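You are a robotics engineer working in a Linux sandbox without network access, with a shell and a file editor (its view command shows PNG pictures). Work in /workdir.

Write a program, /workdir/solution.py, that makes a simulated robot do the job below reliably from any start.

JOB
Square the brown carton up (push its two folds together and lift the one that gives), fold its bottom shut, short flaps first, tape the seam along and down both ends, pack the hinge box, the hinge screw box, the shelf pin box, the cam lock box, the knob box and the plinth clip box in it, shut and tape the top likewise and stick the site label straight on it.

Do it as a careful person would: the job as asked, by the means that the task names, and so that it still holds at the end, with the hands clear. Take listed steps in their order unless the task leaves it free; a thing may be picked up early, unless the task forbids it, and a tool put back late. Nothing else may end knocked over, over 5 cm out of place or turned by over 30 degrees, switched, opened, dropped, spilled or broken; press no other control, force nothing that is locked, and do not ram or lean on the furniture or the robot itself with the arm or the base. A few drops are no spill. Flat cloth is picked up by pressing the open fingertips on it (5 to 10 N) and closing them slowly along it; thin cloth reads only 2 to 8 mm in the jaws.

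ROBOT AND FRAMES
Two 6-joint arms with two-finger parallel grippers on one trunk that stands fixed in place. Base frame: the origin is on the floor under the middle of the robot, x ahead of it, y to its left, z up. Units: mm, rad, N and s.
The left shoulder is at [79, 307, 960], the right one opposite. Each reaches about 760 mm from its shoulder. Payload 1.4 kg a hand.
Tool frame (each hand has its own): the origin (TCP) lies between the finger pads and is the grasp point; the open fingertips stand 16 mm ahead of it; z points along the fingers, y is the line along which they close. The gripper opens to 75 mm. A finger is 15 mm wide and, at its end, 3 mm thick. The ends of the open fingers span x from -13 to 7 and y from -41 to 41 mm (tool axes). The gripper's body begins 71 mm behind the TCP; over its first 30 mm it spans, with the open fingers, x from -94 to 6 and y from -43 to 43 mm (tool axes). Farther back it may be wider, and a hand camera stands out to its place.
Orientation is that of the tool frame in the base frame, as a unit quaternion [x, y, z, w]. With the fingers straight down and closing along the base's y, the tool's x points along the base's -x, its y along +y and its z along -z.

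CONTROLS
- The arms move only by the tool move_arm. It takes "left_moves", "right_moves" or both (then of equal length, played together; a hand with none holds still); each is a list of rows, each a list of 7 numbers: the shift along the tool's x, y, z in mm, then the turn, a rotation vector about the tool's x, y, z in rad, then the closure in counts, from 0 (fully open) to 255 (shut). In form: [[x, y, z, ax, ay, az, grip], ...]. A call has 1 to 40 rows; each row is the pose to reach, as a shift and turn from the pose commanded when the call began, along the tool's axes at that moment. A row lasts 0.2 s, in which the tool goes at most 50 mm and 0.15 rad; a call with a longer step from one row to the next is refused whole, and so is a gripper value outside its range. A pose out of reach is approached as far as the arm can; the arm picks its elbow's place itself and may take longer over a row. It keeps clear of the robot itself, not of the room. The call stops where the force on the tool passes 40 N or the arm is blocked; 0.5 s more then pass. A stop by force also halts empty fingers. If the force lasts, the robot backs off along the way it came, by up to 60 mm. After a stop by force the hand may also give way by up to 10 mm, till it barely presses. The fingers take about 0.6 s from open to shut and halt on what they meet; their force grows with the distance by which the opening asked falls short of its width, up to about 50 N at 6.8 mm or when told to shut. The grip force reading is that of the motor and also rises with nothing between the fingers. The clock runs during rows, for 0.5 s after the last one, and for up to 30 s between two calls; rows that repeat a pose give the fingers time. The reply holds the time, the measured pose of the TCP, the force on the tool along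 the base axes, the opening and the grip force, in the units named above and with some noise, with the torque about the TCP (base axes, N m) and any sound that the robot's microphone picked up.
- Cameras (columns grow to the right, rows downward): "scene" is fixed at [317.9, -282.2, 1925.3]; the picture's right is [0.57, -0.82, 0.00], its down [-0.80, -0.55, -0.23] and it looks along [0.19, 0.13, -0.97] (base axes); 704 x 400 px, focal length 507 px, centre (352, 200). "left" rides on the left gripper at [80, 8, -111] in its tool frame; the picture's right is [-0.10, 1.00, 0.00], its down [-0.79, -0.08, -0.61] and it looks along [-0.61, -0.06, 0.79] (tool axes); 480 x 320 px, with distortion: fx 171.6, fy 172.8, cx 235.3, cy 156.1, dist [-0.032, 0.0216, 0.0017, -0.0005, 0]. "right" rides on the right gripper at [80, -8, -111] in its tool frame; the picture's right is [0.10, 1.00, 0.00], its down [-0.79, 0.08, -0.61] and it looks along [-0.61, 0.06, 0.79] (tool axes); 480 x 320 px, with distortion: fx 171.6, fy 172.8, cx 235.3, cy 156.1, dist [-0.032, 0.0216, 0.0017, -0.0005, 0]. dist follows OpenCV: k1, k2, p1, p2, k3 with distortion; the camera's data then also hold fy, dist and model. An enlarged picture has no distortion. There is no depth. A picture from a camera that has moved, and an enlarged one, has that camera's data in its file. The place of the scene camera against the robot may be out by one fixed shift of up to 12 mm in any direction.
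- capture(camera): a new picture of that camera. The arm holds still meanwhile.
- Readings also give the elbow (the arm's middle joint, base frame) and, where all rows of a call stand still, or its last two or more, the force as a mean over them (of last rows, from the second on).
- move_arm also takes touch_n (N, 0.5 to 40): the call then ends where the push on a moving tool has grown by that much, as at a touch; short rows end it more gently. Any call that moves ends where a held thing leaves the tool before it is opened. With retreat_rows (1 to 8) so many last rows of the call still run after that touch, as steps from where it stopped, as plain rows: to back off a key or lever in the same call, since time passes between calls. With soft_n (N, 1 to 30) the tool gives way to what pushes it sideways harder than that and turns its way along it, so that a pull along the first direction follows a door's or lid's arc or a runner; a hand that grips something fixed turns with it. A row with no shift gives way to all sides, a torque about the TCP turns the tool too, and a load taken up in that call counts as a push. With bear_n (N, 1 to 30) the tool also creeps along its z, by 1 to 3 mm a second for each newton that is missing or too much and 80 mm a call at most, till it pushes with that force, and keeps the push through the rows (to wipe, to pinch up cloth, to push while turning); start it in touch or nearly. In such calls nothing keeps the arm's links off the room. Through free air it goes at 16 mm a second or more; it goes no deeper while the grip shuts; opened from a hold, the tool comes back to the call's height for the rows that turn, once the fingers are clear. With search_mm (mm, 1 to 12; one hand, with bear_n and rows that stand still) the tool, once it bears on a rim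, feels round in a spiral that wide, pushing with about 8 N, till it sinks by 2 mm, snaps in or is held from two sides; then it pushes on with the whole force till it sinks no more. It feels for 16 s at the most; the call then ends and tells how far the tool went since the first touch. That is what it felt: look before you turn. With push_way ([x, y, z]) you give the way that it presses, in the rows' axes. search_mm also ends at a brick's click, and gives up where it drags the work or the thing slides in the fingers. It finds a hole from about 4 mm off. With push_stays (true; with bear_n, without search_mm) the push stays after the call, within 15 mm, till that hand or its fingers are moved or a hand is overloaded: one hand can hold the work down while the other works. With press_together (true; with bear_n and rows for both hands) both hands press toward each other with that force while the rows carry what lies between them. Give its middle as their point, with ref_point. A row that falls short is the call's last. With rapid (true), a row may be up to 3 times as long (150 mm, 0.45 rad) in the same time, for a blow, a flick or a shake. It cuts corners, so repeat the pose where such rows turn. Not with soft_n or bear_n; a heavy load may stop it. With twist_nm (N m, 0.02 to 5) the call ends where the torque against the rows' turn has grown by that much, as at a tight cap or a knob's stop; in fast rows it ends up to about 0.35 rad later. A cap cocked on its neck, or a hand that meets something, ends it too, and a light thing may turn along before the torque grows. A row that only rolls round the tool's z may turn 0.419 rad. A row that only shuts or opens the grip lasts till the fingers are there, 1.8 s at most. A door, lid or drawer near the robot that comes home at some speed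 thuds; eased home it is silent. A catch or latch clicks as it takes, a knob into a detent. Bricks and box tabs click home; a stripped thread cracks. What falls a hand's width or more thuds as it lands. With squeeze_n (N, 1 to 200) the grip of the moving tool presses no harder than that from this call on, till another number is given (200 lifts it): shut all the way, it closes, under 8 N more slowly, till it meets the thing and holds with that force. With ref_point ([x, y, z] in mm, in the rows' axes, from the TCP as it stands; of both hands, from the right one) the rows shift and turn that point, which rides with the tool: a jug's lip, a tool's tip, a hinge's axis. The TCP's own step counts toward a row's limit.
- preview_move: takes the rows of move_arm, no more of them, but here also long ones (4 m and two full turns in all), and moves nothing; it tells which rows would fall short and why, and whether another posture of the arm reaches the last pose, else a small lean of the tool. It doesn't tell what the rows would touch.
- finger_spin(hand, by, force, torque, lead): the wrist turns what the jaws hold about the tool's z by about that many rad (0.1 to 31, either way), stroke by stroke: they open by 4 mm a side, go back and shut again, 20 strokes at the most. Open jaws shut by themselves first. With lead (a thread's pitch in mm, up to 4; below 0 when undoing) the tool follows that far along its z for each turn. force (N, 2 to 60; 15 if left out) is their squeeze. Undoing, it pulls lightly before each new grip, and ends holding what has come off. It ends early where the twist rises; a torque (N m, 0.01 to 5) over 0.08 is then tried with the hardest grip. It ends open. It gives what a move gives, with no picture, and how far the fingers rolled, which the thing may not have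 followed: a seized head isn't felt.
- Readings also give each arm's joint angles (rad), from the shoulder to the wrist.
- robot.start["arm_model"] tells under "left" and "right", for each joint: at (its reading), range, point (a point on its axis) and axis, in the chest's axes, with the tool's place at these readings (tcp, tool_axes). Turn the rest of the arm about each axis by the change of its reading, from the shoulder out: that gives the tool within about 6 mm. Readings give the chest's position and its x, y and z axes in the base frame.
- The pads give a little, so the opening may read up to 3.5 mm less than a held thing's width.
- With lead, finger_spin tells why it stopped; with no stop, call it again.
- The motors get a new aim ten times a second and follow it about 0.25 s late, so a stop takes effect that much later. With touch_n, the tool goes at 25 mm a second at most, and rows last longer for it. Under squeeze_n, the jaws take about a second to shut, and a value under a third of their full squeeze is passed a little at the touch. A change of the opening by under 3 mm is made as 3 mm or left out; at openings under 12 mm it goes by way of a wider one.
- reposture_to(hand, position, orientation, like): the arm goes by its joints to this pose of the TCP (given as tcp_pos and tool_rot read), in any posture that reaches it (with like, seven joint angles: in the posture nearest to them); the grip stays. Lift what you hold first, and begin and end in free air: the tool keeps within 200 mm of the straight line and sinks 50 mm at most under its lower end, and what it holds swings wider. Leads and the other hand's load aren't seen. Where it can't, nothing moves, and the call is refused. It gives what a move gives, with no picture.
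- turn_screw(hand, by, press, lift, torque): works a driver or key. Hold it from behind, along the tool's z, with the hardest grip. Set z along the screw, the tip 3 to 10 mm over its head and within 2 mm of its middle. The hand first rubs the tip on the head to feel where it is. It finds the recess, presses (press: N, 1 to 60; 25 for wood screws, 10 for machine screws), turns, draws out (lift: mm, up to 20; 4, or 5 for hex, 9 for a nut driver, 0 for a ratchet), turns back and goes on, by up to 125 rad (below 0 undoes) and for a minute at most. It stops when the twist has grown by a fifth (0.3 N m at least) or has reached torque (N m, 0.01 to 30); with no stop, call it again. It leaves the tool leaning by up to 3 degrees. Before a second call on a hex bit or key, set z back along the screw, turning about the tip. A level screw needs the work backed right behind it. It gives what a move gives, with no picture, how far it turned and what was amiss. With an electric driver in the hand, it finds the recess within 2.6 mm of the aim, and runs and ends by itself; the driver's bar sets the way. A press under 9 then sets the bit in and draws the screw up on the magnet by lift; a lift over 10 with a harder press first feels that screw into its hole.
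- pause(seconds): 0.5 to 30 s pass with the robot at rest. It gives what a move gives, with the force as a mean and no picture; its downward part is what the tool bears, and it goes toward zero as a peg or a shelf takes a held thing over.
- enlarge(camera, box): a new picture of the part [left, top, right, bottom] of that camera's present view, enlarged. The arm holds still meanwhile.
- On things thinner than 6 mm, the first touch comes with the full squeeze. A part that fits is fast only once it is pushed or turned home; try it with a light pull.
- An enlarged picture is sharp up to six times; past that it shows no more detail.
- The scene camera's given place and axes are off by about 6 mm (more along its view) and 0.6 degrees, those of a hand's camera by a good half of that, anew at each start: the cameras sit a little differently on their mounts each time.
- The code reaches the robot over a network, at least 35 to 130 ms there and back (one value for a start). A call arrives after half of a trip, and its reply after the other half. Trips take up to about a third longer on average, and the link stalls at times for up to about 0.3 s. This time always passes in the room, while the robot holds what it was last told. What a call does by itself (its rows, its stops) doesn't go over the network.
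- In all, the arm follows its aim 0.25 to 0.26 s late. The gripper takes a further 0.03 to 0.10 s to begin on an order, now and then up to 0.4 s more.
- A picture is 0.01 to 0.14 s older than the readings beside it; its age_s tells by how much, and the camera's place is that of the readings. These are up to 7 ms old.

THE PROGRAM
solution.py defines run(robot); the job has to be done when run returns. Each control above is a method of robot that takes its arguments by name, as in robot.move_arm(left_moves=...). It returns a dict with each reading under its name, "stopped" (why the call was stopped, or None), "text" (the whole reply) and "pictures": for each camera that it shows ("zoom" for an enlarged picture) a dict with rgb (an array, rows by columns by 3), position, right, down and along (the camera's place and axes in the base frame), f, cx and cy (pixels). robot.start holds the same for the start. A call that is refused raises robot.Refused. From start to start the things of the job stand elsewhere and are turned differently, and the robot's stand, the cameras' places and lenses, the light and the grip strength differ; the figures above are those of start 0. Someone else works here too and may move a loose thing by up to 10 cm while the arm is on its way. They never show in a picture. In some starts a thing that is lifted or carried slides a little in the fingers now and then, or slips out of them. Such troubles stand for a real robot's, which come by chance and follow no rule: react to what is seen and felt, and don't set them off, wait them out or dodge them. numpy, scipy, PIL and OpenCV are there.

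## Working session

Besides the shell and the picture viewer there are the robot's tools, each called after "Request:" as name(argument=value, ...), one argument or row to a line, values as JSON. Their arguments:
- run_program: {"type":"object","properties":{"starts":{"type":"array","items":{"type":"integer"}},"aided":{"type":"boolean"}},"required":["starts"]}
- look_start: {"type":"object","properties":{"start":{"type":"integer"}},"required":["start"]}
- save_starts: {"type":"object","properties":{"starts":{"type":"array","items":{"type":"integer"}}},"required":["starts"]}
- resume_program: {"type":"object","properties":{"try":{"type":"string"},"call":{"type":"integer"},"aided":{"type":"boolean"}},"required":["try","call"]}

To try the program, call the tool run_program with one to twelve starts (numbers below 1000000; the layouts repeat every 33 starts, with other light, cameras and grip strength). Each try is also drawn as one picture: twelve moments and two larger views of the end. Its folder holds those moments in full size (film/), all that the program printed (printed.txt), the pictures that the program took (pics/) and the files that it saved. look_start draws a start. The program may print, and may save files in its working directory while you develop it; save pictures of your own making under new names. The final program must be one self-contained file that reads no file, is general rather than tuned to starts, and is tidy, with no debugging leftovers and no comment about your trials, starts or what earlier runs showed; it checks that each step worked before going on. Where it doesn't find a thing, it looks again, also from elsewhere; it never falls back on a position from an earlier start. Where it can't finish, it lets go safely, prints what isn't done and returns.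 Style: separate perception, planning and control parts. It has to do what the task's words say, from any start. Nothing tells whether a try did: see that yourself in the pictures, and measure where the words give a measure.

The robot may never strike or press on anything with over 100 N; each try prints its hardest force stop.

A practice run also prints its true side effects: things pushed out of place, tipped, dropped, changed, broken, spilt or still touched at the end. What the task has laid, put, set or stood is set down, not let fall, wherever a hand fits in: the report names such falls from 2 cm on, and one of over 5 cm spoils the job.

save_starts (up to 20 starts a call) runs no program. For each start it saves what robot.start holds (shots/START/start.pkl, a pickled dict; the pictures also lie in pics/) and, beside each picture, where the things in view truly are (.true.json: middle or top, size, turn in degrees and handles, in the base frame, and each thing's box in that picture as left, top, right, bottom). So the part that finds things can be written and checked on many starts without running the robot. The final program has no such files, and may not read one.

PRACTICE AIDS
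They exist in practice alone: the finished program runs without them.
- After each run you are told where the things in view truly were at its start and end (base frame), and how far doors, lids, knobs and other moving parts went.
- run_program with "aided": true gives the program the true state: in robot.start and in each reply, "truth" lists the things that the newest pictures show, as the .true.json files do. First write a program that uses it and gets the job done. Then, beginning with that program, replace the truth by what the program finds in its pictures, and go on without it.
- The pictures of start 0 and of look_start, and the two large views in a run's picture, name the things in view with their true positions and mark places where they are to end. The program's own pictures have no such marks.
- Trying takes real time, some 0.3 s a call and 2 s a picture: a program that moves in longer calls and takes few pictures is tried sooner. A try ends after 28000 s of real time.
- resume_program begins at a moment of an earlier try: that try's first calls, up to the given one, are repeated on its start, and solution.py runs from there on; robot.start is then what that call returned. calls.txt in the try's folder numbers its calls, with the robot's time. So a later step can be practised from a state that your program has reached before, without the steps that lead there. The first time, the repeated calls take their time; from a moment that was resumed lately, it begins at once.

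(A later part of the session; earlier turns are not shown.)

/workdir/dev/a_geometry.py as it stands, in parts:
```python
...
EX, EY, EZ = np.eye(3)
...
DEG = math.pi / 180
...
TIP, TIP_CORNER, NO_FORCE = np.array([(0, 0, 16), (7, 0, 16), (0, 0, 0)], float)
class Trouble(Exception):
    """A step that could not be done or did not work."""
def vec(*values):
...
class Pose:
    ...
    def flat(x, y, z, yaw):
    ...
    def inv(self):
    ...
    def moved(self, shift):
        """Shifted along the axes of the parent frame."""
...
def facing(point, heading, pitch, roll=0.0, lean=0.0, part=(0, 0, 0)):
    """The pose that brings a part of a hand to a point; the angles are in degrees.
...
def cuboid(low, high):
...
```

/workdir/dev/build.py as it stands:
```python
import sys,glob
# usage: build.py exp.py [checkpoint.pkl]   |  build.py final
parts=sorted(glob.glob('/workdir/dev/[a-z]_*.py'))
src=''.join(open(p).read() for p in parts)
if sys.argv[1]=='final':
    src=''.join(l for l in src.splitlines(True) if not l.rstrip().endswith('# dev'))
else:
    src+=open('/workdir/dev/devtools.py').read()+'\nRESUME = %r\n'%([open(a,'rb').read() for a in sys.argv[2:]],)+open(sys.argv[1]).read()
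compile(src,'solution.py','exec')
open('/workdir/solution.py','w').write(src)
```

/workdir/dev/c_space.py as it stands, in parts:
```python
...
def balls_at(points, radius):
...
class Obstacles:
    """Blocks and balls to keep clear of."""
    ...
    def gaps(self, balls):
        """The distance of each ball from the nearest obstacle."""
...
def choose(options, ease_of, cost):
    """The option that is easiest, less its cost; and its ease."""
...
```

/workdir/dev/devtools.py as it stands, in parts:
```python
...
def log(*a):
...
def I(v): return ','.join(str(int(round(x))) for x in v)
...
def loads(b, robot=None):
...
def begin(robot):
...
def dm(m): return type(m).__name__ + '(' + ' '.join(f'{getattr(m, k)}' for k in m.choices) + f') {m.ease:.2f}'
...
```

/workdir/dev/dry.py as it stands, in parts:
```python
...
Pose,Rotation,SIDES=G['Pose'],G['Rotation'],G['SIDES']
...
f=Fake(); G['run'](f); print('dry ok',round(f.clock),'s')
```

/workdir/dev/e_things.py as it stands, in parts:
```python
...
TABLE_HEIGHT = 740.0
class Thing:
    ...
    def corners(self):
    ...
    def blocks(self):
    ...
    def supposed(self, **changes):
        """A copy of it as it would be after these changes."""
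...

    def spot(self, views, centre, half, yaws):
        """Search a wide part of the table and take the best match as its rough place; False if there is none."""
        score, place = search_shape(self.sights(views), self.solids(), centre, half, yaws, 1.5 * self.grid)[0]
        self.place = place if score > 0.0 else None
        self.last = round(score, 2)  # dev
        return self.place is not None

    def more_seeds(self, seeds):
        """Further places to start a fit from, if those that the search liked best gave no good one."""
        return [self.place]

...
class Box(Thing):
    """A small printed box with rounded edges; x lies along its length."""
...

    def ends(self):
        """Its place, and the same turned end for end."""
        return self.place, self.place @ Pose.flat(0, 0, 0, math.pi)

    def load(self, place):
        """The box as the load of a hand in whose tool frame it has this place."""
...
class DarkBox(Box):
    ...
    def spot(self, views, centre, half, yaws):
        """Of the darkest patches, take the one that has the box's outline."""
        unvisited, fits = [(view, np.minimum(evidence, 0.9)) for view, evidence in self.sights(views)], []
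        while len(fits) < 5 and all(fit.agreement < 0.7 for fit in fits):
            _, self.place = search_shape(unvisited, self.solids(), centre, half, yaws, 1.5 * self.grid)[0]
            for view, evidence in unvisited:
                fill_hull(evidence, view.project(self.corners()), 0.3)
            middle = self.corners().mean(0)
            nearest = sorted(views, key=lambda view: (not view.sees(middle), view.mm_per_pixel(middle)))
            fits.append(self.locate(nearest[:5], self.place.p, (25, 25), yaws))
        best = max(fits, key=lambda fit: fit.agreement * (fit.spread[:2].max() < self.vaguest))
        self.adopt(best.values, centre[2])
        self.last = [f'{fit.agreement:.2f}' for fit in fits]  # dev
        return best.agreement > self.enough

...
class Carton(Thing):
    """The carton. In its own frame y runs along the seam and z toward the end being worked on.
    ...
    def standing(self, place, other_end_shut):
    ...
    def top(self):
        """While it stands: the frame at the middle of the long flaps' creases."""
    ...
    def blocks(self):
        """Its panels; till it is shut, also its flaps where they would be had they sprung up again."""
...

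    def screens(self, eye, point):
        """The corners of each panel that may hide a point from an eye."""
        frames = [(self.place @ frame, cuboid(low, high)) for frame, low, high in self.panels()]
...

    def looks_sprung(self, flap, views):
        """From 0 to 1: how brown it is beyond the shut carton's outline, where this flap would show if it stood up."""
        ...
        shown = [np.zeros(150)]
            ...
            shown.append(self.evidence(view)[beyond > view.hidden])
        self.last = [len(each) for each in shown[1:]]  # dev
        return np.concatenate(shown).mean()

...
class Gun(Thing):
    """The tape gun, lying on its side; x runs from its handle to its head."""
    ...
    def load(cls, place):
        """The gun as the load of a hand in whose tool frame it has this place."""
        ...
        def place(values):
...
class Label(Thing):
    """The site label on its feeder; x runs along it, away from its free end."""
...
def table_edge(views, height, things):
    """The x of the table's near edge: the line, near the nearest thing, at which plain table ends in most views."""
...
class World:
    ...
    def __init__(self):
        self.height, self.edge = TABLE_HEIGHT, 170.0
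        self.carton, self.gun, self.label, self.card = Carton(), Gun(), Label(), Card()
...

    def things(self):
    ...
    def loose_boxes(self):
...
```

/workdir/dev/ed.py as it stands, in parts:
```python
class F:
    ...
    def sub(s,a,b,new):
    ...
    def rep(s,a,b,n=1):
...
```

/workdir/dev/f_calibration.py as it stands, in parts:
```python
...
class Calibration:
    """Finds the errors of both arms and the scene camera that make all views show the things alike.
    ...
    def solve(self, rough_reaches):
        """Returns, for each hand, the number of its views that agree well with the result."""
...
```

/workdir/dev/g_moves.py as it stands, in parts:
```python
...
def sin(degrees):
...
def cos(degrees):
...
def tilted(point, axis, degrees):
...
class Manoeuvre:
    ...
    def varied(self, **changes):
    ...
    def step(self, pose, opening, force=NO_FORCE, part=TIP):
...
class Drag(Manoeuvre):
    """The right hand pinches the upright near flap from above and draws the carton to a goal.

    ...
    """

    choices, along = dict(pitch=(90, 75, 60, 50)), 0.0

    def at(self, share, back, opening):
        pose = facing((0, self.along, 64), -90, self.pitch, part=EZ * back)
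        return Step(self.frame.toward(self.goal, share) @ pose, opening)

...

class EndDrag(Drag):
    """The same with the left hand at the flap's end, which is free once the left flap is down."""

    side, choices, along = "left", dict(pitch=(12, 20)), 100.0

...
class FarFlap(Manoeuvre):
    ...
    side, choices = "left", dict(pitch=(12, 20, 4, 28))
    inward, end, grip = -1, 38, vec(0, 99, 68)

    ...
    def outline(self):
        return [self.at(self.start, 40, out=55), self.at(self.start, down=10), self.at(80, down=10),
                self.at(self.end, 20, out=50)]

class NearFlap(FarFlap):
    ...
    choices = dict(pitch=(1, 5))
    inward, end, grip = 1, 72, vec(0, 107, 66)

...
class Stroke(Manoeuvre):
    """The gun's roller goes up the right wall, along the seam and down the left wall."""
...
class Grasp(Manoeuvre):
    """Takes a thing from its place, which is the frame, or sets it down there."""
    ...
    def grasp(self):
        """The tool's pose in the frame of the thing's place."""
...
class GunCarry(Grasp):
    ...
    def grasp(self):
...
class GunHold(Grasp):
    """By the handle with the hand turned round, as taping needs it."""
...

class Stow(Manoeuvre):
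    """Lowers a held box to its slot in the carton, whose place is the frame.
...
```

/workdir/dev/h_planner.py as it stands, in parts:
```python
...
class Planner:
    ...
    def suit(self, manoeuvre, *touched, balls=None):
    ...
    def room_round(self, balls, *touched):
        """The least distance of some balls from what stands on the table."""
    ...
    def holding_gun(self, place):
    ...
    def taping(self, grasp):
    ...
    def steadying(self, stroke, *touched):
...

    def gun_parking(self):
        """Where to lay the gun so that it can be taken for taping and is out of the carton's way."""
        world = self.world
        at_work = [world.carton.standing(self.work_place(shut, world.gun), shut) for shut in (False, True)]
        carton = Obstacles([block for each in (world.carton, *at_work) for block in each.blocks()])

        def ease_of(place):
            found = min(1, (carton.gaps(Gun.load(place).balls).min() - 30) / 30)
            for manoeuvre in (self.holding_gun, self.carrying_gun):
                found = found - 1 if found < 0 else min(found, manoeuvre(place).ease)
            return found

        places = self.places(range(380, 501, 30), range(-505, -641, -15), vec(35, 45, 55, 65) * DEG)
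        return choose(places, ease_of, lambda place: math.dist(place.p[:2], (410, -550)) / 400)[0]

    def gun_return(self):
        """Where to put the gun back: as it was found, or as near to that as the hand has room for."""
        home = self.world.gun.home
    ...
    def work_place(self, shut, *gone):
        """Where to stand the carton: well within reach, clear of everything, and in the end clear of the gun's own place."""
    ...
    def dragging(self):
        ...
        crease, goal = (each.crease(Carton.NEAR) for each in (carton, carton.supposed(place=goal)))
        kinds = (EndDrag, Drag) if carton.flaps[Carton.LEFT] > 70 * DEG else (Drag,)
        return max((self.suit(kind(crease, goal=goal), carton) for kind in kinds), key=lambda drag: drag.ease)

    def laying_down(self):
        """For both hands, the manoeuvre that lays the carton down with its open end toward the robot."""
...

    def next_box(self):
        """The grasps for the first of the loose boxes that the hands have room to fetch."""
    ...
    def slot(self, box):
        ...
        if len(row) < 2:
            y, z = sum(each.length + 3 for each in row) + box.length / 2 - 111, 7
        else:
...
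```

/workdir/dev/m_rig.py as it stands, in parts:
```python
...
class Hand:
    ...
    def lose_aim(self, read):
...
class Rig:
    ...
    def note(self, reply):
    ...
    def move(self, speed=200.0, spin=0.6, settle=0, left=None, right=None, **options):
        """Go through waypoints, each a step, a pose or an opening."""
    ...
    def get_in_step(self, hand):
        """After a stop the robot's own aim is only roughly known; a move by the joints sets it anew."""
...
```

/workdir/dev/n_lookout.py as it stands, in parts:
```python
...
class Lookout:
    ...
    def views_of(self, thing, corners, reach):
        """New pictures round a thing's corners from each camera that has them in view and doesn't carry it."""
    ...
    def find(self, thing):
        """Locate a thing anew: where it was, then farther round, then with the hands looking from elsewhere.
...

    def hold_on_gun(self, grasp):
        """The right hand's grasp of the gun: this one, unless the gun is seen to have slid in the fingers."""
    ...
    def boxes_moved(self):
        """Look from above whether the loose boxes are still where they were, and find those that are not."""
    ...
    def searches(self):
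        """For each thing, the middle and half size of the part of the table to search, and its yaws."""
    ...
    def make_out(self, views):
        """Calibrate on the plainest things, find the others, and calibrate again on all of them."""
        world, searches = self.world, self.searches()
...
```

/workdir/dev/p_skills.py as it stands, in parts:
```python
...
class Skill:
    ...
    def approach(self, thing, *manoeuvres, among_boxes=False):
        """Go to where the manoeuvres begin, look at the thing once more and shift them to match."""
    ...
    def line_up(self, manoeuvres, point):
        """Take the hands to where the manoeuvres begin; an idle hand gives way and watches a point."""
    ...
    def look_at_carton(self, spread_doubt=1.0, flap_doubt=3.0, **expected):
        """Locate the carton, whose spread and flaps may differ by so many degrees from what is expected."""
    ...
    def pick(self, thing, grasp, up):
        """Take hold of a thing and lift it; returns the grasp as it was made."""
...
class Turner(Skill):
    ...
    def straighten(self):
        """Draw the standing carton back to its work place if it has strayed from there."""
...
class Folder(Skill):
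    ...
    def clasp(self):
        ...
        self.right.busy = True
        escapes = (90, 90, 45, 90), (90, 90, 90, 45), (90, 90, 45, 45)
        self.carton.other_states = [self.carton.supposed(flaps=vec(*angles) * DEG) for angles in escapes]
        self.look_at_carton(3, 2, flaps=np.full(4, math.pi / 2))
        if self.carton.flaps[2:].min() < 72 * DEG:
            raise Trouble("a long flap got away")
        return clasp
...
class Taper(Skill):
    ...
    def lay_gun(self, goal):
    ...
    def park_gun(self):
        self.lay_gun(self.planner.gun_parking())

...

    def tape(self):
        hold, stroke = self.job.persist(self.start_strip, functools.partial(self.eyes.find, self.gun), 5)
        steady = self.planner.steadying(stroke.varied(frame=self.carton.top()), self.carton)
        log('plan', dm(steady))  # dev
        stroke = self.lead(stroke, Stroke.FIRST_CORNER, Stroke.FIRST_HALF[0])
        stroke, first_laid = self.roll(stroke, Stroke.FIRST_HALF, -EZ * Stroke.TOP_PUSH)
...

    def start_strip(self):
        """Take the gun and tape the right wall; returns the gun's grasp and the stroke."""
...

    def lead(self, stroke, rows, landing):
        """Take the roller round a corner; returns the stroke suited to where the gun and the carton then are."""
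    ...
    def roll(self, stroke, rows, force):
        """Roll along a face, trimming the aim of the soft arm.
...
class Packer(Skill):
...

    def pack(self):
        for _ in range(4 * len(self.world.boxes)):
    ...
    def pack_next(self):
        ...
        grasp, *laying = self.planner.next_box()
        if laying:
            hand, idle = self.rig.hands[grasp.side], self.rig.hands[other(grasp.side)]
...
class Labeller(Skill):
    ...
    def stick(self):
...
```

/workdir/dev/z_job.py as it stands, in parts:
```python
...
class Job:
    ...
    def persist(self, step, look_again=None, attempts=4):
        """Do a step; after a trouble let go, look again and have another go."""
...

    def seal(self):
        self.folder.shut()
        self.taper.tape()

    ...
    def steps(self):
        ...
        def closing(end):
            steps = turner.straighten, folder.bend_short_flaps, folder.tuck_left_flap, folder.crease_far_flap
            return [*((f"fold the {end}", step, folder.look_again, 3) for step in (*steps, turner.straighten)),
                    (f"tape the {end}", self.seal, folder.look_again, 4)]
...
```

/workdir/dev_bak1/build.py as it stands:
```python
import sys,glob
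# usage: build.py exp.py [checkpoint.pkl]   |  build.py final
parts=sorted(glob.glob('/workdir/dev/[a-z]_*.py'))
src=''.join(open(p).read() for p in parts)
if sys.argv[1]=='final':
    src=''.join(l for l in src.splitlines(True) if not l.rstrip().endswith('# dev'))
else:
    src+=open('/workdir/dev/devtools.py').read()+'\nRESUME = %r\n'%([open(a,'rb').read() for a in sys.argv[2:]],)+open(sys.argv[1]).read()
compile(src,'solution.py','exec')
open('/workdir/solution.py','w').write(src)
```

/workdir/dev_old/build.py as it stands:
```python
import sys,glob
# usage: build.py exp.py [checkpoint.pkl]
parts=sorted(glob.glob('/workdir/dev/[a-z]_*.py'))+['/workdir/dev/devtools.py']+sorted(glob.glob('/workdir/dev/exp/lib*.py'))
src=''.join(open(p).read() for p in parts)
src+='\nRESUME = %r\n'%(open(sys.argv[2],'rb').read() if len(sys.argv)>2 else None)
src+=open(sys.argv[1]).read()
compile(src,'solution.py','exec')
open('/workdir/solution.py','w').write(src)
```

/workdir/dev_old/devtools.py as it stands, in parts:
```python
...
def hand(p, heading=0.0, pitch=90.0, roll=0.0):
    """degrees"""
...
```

```bash
cd /workdir; export OMP_NUM_THREADS=1; cat > /tmp/e.py <<'E'
exec(open('/workdir/dev/ed.py').read())
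with F('e_things.py') as f:
    f.rep('''        self.last = [len(each) for each in shown[1:]]  # dev
''','')
    i=f.s.index('''    def spot(self, views, centre, half, yaws):
        """Of the darkest'''); j=f.s.index('    def more_seeds',i); body=f.s[i:j]; f.s=f.s[:i]+f.s[j:]
    body=body.replace('def spot','def single_out').replace("Of the darkest patches, take the one that has the box's outline.","Of the patches of its colour, take the one that has its outline; False if none has.")
    f.rep('''    def ends(self):''',body+'''    def ends(self):''')
with F('n_lookout.py') as f:
    f.sub('''        """Calibrate on the plainest things''',None,'''        """Calibrate on the plainest things, calibrate again on more of them, and make sure of the rest."""
        world, calibration = self.world, None
        arms = {side: hand.arm for side, hand in self.rig.hands.items()}
        *bright_boxes, dark_box = sorted(world.boxes, key=lambda box: isinstance(box, DarkBox))
        for large, reaches in ([world.carton], (75, 20)), ([world.carton, world.gun, world.label], (25,)):
            seen = [thing for thing in large + bright_boxes if thing.spot(views, *self.searches()[thing])]
            for thing in large:
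                if thing not in seen:
                    raise Trouble(f"the {thing.name} is nowhere to be seen")
            calibration = Calibration(arms, views, seen, calibration)
            agreeing = calibration.solve(reaches)
            self.drift, world.height = calibration.drift, calibration.height
        if min(agreeing.values()) < 5:
            raise Trouble("the cameras do not agree on what lies on the table")
        dark_box.lookalikes = [world.label.place @ cuboid(*Label.FEEDER)]
        for box in world.boxes:
            if not box.single_out(views, *self.searches()[box]):
                raise Trouble(f"the {box.name} is nowhere to be seen")
        world.card.spot(views, *self.searches()[world.card])
        world.edge = table_edge(views, world.height, world.things())
''')
with F('g_moves.py') as f:
    f.rep('''self.at(self.end, 20, out=50)]''','''self.at(self.end, 20, out=self.way_out)]''')
    f.rep('''inward, end, grip = -1, 38, vec(0, 99, 68)''','''inward, end, grip, way_out = -1, 38, vec(0, 99, 68), 50''')
    f.rep('''inward, end, grip = 1, 72, vec(0, 107, 66)''','''inward, end, grip, way_out = 1, 72, vec(0, 107, 66), 72''')
    f.rep('''        pose = facing((0, self.along, 64), -90, self.pitch, part=EZ * back)''','''        pose = tilted((0, 0, 0), EY, self.angle) @ facing((0, self.along, 64), -90, self.pitch, part=EZ * back)''')
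    f.rep('''    choices, along = dict(pitch=(90, 75, 60, 50)), 0.0''','''    choices, along, angle = dict(pitch=(90, 75, 60, 50)), 0.0, 0.0''')
    f.rep('''"""The same with the left hand at the flap's end, which is free once the left flap is down."""

    side, choices, along = "left", dict(pitch=(12, 20)), 100.0''','''"""The same with the left hand at the end of the flap, bent by any angle; the left flap has to be down."""

    side, choices, along = "left", dict(pitch=(5, 12, 20)), 103.0''')
    f.rep('''class Stow(Manoeuvre):''','''class Sweep(Manoeuvre):
    """The fingertips pass over the origin of the frame just above boxes that lie flat, and topple one that doesn't."""

    choices = dict(pitch=(80, 65, 50, 95))

    def at(self, along, up):
        return self.step(facing((along * cos(self.course), along * sin(self.course), up), 0, self.pitch, part=TIP), 24)

    def outline(self):
        return [self.at(*row) for row in ((-65, 110), (-65, 47), (0, 47), (50, 47), (50, 110))]


class Stow(Manoeuvre):''')
with F('h_planner.py') as f:
    f.sub('''        kinds = (EndDrag, Drag)''','''    def laying_down''','''        left, _, near, _ = carton.flaps / DEG
        drags = [EndDrag(crease, goal=goal, angle=near)] * int(left > 70 and not carton.taped)
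        drags += [Drag(crease, goal=goal)] * int(near < 15)
        return max((self.suit(drag, carton) for drag in drags), key=lambda drag: drag.ease, default=None)

''')
    f.rep("each.length + 3","each.length + 9")
    f.sub('''    def gun_parking(self):''','''    def gun_return''','''    def gun_parking(self):
        """Where to lay the gun so that it can be taken for taping and is out of the carton's way; None if it is so."""
        world = self.world
        at_work = [world.carton.standing(self.work_place(shut, world.gun), shut) for shut in (False, True)]
        carton = Obstacles([block for each in (world.carton, *at_work) for block in each.blocks()])

        def ease_of(place, manoeuvres=(self.holding_gun, self.carrying_gun)):
            found = min(1, (carton.gaps(Gun.load(place).balls).min() - 30) / 30)
            for manoeuvre in manoeuvres:
                found = found - 1 if found < 0 else min(found, manoeuvre(place).ease)
            return found

        places = self.places(range(380, 501, 30), range(-505, -641, -15), vec(35, 45, 55, 65) * DEG)
        best, found = choose(places, ease_of, lambda place: math.dist(place.p[:2], (410, -550)) / 400)
        return best if found > ease_of(world.gun.place, [self.holding_gun]) + 0.2 else None

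''')
    f.rep('''    def next_box(self):''','''    def sweeping(self, box):
        """The sweep that topples a box toward where there is most room for it."""
        def rated(side, course):
            sweep = self.suit(Sweep(Pose(box.place.p), side=side, course=course), box)
            ahead = balls_at([sweep.at(along, 20).pose @ TIP for along in (50, 90)], 0.0)
            room = min(self.room_round(ahead, box), ahead[-1, 0] - self.world.edge, self.world.leftmost + 40 - ahead[-1, 1])
            return sweep.varied(ease=min(3 * sweep.ease, room / 100))

        return max(itertools.starmap(rated, itertools.product(SIDES, range(0, 360, 30))), key=lambda sweep: sweep.ease)

    def next_box(self):''')
with F('e_things.py') as f:
    f.rep('self.height, self.edge = TABLE_HEIGHT, 170.0','self.height, self.edge, self.leftmost = TABLE_HEIGHT, 170.0, 0.0')
    f.rep('''    def screens(self, eye, point):''','''    def surrounds(self, point):
        return np.all(np.abs(self.place.inv() @ point)[:2] < (self.HALF_WIDTH, self.HALF_LENGTH))

    def screens(self, eye, point):''')
with F('n_lookout.py') as f:
    f.s+='''        world.leftmost = max(thing.corners()[:, 1].max() for thing in world.things())
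'''
with F('p_skills.py') as f:
    f.sub('''        escapes = (90, 90, 45, 90)''','''            raise Trouble("a long flap got away")''','''        self.look_at_carton(3, 2, flaps=np.full(4, math.pi / 2))
        if self.eyes.long_flap_stands():
''')
    f.rep('''        self.lay_gun(self.planner.gun_parking())''','''        if place := self.planner.gun_parking():
            self.lay_gun(place)''')
    f.sub('''    def tape(self):''','''        stroke = self.lead(stroke, Stroke.FIRST_CORNER''','''    def tape(self):
        hold = self.job.persist(self.take_gun, functools.partial(self.eyes.find, self.gun))
        stroke, steady = self.start_strip(hold)
''')
    f.sub('''    def start_strip(self):''','''    def lead(self''','''    def take_gun(self):
        if self.planner.holding_gun(self.gun.place).ease < 0.3:
            self.park_gun()
        hold = self.pick(self.gun, self.planner.holding_gun(self.gun.place), GunHold.rise)
        self.line_up([self.planner.taping(hold.grasp())], self.carton.top().p)
        return hold

    def start_strip(self, hold):
        """Tape the right wall; returns the stroke and the way to steady the carton for its second half."""
        self.approach(self.carton, self.planner.taping(hold.grasp()))
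        stroke = self.planner.taping(self.eyes.hold_on_gun(hold.grasp()))
        steady = self.planner.steadying(stroke, self.carton)
        log('plan', dm(stroke), dm(steady))  # dev
        if min(stroke.ease, steady.ease + 0.5) < 0:
            raise Trouble("the hands have no room to run the tape")
        self.rig.move(60, right=[stroke.outline()[0], stroke.at(*Stroke.RISING[0])])
        stroke, laid = self.roll(stroke, Stroke.RISING, EY * Stroke.WALL_PUSH)
        if not laid:
            raise Trouble("the tape did not stick")
        return stroke, steady

''')
    f.sub('''    def pack(self):''','''        if laying:''','''    box = None

    def pack(self):
        for _ in range(4 * len(self.world.boxes)):
            if not self.world.loose_boxes():
                return
            self.job.persist(self.pack_next, self.look_again, 5)
        raise Trouble("a box cannot be brought within the right hand's reach")

    def look_again(self):
        """The box that was being handled may have fallen into the carton, onto its end or against another."""
        box = self.box
        if box.loose and self.carton.surrounds(box.place.p):
            box.loose = False
            self.carton.contents += (box,)
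        elif box.loose:
            self.job.persist(functools.partial(self.eyes.find, box), self.topple)
        self.eyes.boxes_moved()

    def topple(self):
        self.eyes.glimpse(self.box)
        sweep = self.planner.sweeping(self.box)
        log('plan', dm(sweep), sweep.side, sweep.course, I(self.box.place.p))  # dev
        if sweep.ease > 0:
            self.line_up([sweep], self.box.place.p)
            self.rig.move(60, **{sweep.side: sweep.outline()[1:]})
            self.box.place = self.box.place.moved(50 * vec(cos(sweep.course), sin(sweep.course), 0))

    def pack_next(self):
        """Stow the next box, or bring it to a place from which it can be stowed."""
        if not self.world.loose_boxes():
            return
        grasp, *laying = self.planner.next_box()
        self.box = grasp.box
''')
with F('n_lookout.py') as f:
    f.rep('''    def hold_on_gun(self''','''    def glimpse(self, thing):
        """Take as the rough place of a thing whose outline can't be made out that of its colour."""
        rough = thing.supposed()
        if not rough.spot(self.views_of(thing, thing.corners(), 145), thing.place.p, (140, 140), self.ANY_YAW):
            raise Trouble(f"the {thing.name} is not to be seen")
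        thing.place = rough.place

    def long_flap_stands(self):
        carton = self.world.carton
        views = self.views_of(carton, np.vstack([carton.corners(), carton.top() @ (EZ * 55)]), 10)
        log('   sprung', *(carton.looks_sprung(flap, views) for flap in (Carton.NEAR, Carton.FAR)))  # dev
        return any(carton.looks_sprung(flap, views) > 0.55 for flap in (Carton.NEAR, Carton.FAR))

    def hold_on_gun(self''')
with F('z_job.py') as f:
    f.rep('''    def seal(self):
''','''    def seal(self):
        self.turner.straighten()
''')
    f.rep("for step in (*steps, turner.straighten))","for step in steps)")
E
python3 /tmp/e.py; grep -h "plan Steady" runs/079*/log.txt runs/08*/log.txt | sort | uniq -c; sed -n 1,40p dev/dry.py | cut -c1-200; cat exp/b.py
```

```text
      1 plan Steady(-105 8) 1.00
      4 plan Steady(-112 13) 1.00
      3 plan Steady(-112 8) -5.77
      1 plan Steady(-112 8) 0.84
      1 plan Steady(-112 8) 0.99
     13 plan Steady(-112 8) 1.00
# dry.py: run /workdir/solution.py against an ideal robot (no physics)
import pickle,sys,os,numpy as np
os.chdir('/tmp'); G={}; import re; src=open('/workdir/solution.py').read(); i=src.index('    def approach(self, thing'); src=src[:i]+re.sub(r'if [^\n]*\.gap [^\n]*:','if 0:',src[i:]); src=src.replace(
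Pose,Rotation,SIDES=G['Pose'],G['Rotation'],G['SIDES']
class Fake:
    class Refused(Exception): pass
    def __init__(s):
        s.start=pickle.load(open(f'/workdir/shots/{sys.argv[1] if len(sys.argv)>1 else 7}/start.pkl','rb')); s.pics=s.start['pictures']; s.clock=0
        s.P={h:Pose(s.start[h+'_tcp_pos'],Rotation.from_quat(s.start[h+'_tool_rot']).as_matrix()) for h in SIDES}; s.g={h:0 for h in SIDES}
        if G['RESUME']:
            H=G['loads'](G['RESUME'][0])[1].rig.hands; s.P={h:H[h].told for h in SIDES}; s.g={h:255-H[h].opening*3.4 for h in SIDES}
        s.start.update(s.r())
    def r(s):
        d=dict(stopped=None,text='clock heard: rip',clock=s.clock)
        for h in SIDES: d.update({h+'_tcp_pos':s.P[h].p,h+'_tool_rot':Rotation.from_matrix(s.P[h].R).as_quat(),h+'_contact_force':[0,0,0],h+'_moment':[0,0,0],h+'_finger_gap':75*(1-s.g[h]/255)})
        return d
    def move_arm(s,**k):
        for h in SIDES:
            if h+'_moves' in k:
                P=[Pose()]+[Pose(r[:3],G['spun'](r[3:6])) for r in k[h+'_moves']]; g=np.max([a.gap(b) for a,b in zip(P,P[1:])],0); assert g[0]<50 and g[1]<.15,g
                r=k[h+'_moves'][-1]; s.P[h]=s.P[h]@P[-1]; s.g[h]=r[6]; n=len(k[h+'_moves'])
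        s.clock+=n*.2+.6; return s.r()
    def reposture_to(s,hand,position,orientation): s.P[hand]=Pose(position,Rotation.from_quat(orientation).as_matrix()); return s.r()
    def pause(s,seconds): return s.r()
    def capture(s,camera): return dict(pictures=s.pics,text='clock')
    def enlarge(s,camera,box): return dict(pictures={'zoom':s.pics[camera]},text='clock')
G['DRY']=True; G['Hand'].holds=lambda s,t:True; G['Lookout'].hold_on_gun=lambda s,g:g
def survey(s):
    w=G['loads'](open('/workdir/dev/layouts.pkl','rb').read())[int(sys.argv[1])]; w.boxes.sort(key=lambda b: [k[0] for k in G['Box'].KINDS].index(b.name))
    for a,b in zip((s.world.carton,s.world.gun,s.world.label,s.world.card,*s.world.boxes),(w.carton,w.gun,w.label,w.card,*w.boxes)): a.place=b.place
    s.world.edge=round(w.edge/50-.3)*50
    for h in (s.rig.right,s.rig.left): s.step_aside(h)
    s.world.surveyed=True
G['Lookout'].survey=survey; G['Lookout'].boxes_moved=lambda s:False; G['Lookout'].find=lambda *a,**k: None
G['log']=lambda *a: print(*[f'{x:.2f}' if isinstance(x,float) else x for x in a]) if str(a[0]).strip().startswith(('??','plan','TROUBLE','GAVE')) else None
f=Fake(); G['run'](f); print('dry ok',round(f.clock),'s')cat: exp/b.py: No such file or directory
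```

```bash
cd /workdir/dev; export OMP_NUM_THREADS=1; sed -i "s/G\['Lookout'\].boxes_moved=lambda s:False;/G['Lookout'].boxes_moved=G['Lookout'].long_flap_stands=lambda s:False;/" dry.py; cat > exp/b.py <<'E'
FIRST=12; LAST=12
def run(robot):
    job=begin(robot); rig=job.rig; w=job.world; rig.note(robot.start)
    for h in rig.hands.values(): h.lose_aim(h.read); h.opening=h.gap; rig.get_in_step(h)
    w.boxes[4].place=Pose.flat(293,173,w.height,65*DEG); w.boxes[0].place=Pose.flat(360,180,w.height,25*DEG); w.leftmost=240
    job.eyes.find(w.boxes[4])
    job.packer.box=w.boxes[0]; job.packer.look_again()
    job.at_step=12; job.run()
E
python3 build.py exp/b.py ../runs/081_start13/cp_13.pkl
```

```text
(no output)
```

Request:
resume_program(
  try="081_start13",
  call=347,
  aided=true,
)

```text
start 13: the program ran to its end; ended at 804 s after 165 calls; force stops 0; side effects: none; picture: runs/082_start13/film.png
truly, at the start (base frame, mm): brown carton middle [395.0, -220.0, 742.0], turned -90.0 degrees; hinge box middle [438.0, 201.0, 758.0], turned 6.0 degrees; brown carton inside top [350.0, -220.0, 828.0], turned -90.0 degrees; hinge screw box middle [255.0, 36.0, 756.0], turned -116.0 degrees; shelf pin box middle [282.0, -38.0, 754.0], turned -89.0 degrees; cam lock box middle [386.0, 72.0, 757.0], turned 141.0 degrees; knob box middle [291.0, 173.0, 759.0], turned -16.0 degrees; plinth clip box middle [392.0, -38.0, 757.0], turned -89.0 degrees; site label middle [515.0, 25.0, 815.0], turned -90.0 degrees; brown carton left bottom flap middle [305.0, -185.0, 749.0], turned to 0.0 degrees (shut 90.0, open 0.0); brown carton front bottom flap middle [301.0, -220.0, 742.0], turned to 0.0 degrees (shut 90.0, open 0.0); brown carton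 left wall middle [395.0, -185.0, 749.0], turned to 2.0 degrees (shut 90.0, open 0.0); brown carton back bottom flap middle [301.0, -390.0, 752.0], turned to 0.0 degrees (shut 90.0, open 0.0); brown carton back wall middle [395.0, -390.0, 752.0], turned to 178.0 degrees (shut 90.0, open 0.0); brown carton left top flap middle [485.0, -185.0, 749.0], turned to 0.0 degrees (shut 90.0, open 0.0); brown carton front top flap middle [489.0, -220.0, 742.0], turned to 0.0 degrees (shut 90.0, open 0.0)
truly, at the end (base frame, mm): brown carton middle [521.0, -270.0, 792.0], turned -66.0 degrees; hinge box middle [440.0, -382.0, 765.0], turned -156.0 degrees; brown carton inside top [442.0, -305.0, 748.0], turned -66.0 degrees; hinge screw box middle [503.0, -361.0, 763.0], turned 25.0 degrees; shelf pin box middle [402.0, -320.0, 758.0], turned -154.0 degrees; cam lock box middle [471.0, -289.0, 763.0], turned 25.0 degrees; knob box middle [417.0, -325.0, 798.0], turned -158.0 degrees; plinth clip box middle [473.0, -311.0, 797.0], turned -156.0 degrees; site label middle [515.0, 25.0, 815.0], turned -90.0 degrees; brown carton back top flap middle [363.0, -342.0, 886.0], turned to 0.4 degrees (shut 90.0, open 0.0); brown carton front top flap middle [520.0, -270.0, 886.0], turned to 1.2 degrees (shut 90.0, open 0.0); brown carton right top flap middle [491.0, -417.0, 882.0], turned to 0.1 degrees (shut 90.0, open 0.0); brown carton left top flap middle [392.0, -194.0, 882.0], turned to -1.4 degrees (shut 90.0, open 0.0); brown carton back wall middle [363.0, -342.0, 792.0], turned to 90.8 degrees (shut 90.0, open 0.0); brown carton right wall middle [491.0, -417.0, 792.0], turned to 89.2 degrees (shut 90.0, open 0.0); brown carton left wall middle [393.0, -195.0, 792.0],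 turned to 89.2 degrees (shut 90.0, open 0.0)
truly, parts that move: brown carton left bottom flap turns from 90 (shut) to 0 (open) degrees: 0 at the start, 0 to 152.3 on the way, 89.9 at the end; brown carton front bottom flap turns from 90 (shut) to 0 (open) degrees: 0 at the start, -1.5 to 90.3 on the way, 90.2 at the end; brown carton left wall turns from 90 (shut) to 0 (open) degrees: 2 at the start, 2 to 135 on the way, 89.2 at the end; brown carton back bottom flap turns from 90 (shut) to 0 (open) degrees: 0 at the start, -3.9 to 90.3 on the way, 90.2 at the end; brown carton back wall turns from 90 (shut) to 0 (open) degrees: 178 at the start, 45 to 178 on the way, 90.8 at the end; brown carton left top flap turns from 90 (shut) to 0 (open) degrees: 0 at the start, -1.8 to 0 on the way, -1.4 at the end; brown carton front top flap turns from 90 (shut) to 0 (open) degrees: 0 at the start, -2.3 to 1.6 on the way, 1.2 at the end; brown carton back top flap turns from 90 (shut) to 0 (open) degrees: 0 at the start, -0.7 to 1.5 on the way, 0.4 at the end
Trying again, since the hinge box is not to be seen.
The carton is packed, taped and labelled.
```

```bash
cd /workdir; head -24 runs/082_start13/log.txt | cut -c1-150; grep missing runs/082_start13/log.txt; cd dev; printf 'FIRST=8; LAST=8\n' > exp/b.py; python3 build.py exp/b.py ../runs/081_start0/cp_09.pkl ../runs/081_start12/cp_09.pkl
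```

```text
[304]  saw knob box by srl [0.42, 0.82] at 292,170/75 moved -1,-3/10.0
[304]  saw knob box by srl [0.41, 0.55] at 287,170/74 moved -6,-3/9.1
[307]  saw hinge box by srl [0.41, 0.41] at 372,185/24 moved 12,5/-0.8
[307]  saw hinge box by srl [0.33, 0.3] at 376,176/35 moved 16,-4/10.1
[310]  saw hinge box by srl [0.37, 0.41] at 372,185/25 moved 12,5/0.4
[310]  saw hinge box by srl [0.29, 0.28] at 375,177/35 moved 15,-3/9.7
[315]  saw hinge box by srl [0.4, 0.36] at 376,169/56 moved 16,-11/31.4
[315]  saw hinge box by srl [0.37, 0.36] at 370,173/64 moved 10,-7/38.7
[320]  saw hinge box by srl [0.43, 0.35] at 365,183/22 moved 5,3/-3.1
[320]  saw hinge box by srl [0.38, 0.3] at 361,187/22 moved 1,7/-2.9
TROUBLE 320 the hinge box is not to be seen
    truth: carton 525,-267,792 yaw -66.0 tilt 90, bw 91, lbf 90, lw 89
plan Sweep(80) 0.77 left 0 369,184,741
[332]  saw hinge box by srl [0.41, 1.0] at 376,181/26 moved -43,-3/-4.5
[332]  saw hinge box by srl [0.32, 0.38] at 378,176/20 moved -41,-9/-10.4
plan BoxGrasp(55 20 0 0) 1.00
[338]  saw hinge box by srl [0.46, 0.95] at 375,182/27 moved -1,1/1.2
[338]  saw hinge box by srl [0.38, 0.4] at 370,189/30 moved -6,8/4.2
[341] lifted | r tip 372,178,814 lag -4,-6,-16 push 0,0,2 g51.5
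plan Stow(0) 1.00
[344]  saw carton by sl [0.19, 1.0] at 445,-305/24 moved 0,0/-0.2 spread 90 flaps 1,-1,1,1
[346] down | r tip 445,-382,762 lag -4,2,0 push 1,-1,-3 g51.5
   off [-0.3  1.   0.2]
   missing False slot 446,-383,748 -66 ([443.0, -381.0, 765.0], -156.0, 0)
   missing False slot 499,-365,748 -66 ([503.0, -361.0, 763.0], 25.0, 0)
   missing False slot 415,-312,748 -66 ([417.0, -309.0, 760.0], -156.0, 3)
   missing False slot 466,-291,748 -66 ([471.0, -289.0, 763.0], 25.0, 3)
   missing False slot 421,-331,783 -66 ([420.0, -326.0, 798.0], -156.0, 12)
   missing False slot 471,-310,781 -66 ([473.0, -311.0, 797.0], -156.0, 1)
```

Request:
resume_program(
  try="081_start0",
  call=171,
  aided=true,
)

```text
start 0: the program ran to its end; ended at 364 s after 59 calls; force stops 0; side effects: none; picture: runs/083_start0/film.png
truly, at the start (base frame, mm): hinge box middle [407.0, 112.0, 758.0], turned -112.0 degrees; brown carton inside top [500.0, -270.0, 828.0], turned -90.0 degrees; hinge screw box middle [386.0, -28.0, 756.0], turned 164.0 degrees; shelf pin box middle [461.0, -96.0, 754.0], turned -159.0 degrees; cam lock box middle [628.0, 78.0, 757.0], turned -86.0 degrees; knob box middle [531.0, 67.0, 759.0], turned -2.0 degrees; plinth clip box middle [542.0, -88.0, 757.0], turned -89.0 degrees; site label middle [665.0, -25.0, 815.0], turned -90.0 degrees; brown carton left bottom flap middle [455.0, -235.0, 749.0], turned to 0.0 degrees (shut 90.0, open 0.0); brown carton front bottom flap middle [451.0, -270.0, 742.0], turned to 0.0 degrees (shut 90.0, open 0.0); brown carton left wall middle [545.0, -235.0, 749.0], turned to 2.0 degrees (shut 90.0, open 0.0); brown carton back bottom flap middle [451.0, -440.0, 752.0], turned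 to 0.0 degrees (shut 90.0, open 0.0); brown carton back wall middle [545.0, -440.0, 752.0], turned to 178.0 degrees (shut 90.0, open 0.0); brown carton left top flap middle [635.0, -235.0, 749.0], turned to 0.0 degrees (shut 90.0, open 0.0); brown carton front top flap middle [639.0, -270.0, 742.0], turned to 0.0 degrees (shut 90.0, open 0.0)
truly, at the end (base frame, mm): brown carton middle [395.0, -251.0, 876.0], turned -78.0 degrees; hinge box middle [407.0, 112.0, 758.0], turned -112.0 degrees; brown carton inside top [479.0, -233.0, 921.0], turned -78.0 degrees; hinge screw box middle [386.0, -28.0, 756.0], turned 164.0 degrees; shelf pin box middle [457.0, -79.0, 754.0], turned -168.0 degrees; cam lock box middle [628.0, 78.0, 757.0], turned -86.0 degrees; knob box middle [531.0, 67.0, 759.0], turned -2.0 degrees; plinth clip box middle [568.0, -73.0, 757.0], turned -81.0 degrees; site label middle [665.0, -25.0, 815.0], turned -90.0 degrees
truly, parts that move: brown carton left bottom flap turns from 90 (shut) to 0 (open) degrees: 0 at the start, 0 to 164.5 on the way, 88.5 at the end; brown carton front bottom flap turns from 90 (shut) to 0 (open) degrees: 0 at the start, -1.5 to 90.3 on the way, 53 at the end; brown carton left wall turns from 90 (shut) to 0 (open) degrees: 2 at the start, 2 to 135 on the way, 88.7 at the end; brown carton back bottom flap turns from 90 (shut) to 0 (open) degrees: 0 at the start, -1.5 to 90.3 on the way, 53.4 at the end; brown carton back wall turns from 90 (shut) to 0 (open) degrees: 178 at the start, 45 to 178 on the way, 91.3 at the end; brown carton left top flap turns from 90 (shut) to 0 (open) degrees: 0 at the start, 0 to 0.1 on the way, 0.1 at the end; brown carton front top flap turns from 90 (shut) to 0 (open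) degrees: 0 at the start, 0 to 2.2 on the way, 1.3 at the end; brown carton back top flap turns from 90 (shut) to 0 (open) degrees: 0 at the start, 0 to 1.8 on the way, 1.3 at the end
Trying again, since stopped in row 5 (right hand): the held thing left the tool; the commanded pose is now the measured one.
Stopped, since 'GunCarry' object has no attribute 'pitch'. Not done: tape the bottom, turn the carton over, pack the boxes, fold the top, tape the top, put the tape gun back, stick the label on, smooth the label down, take the hands away.
```

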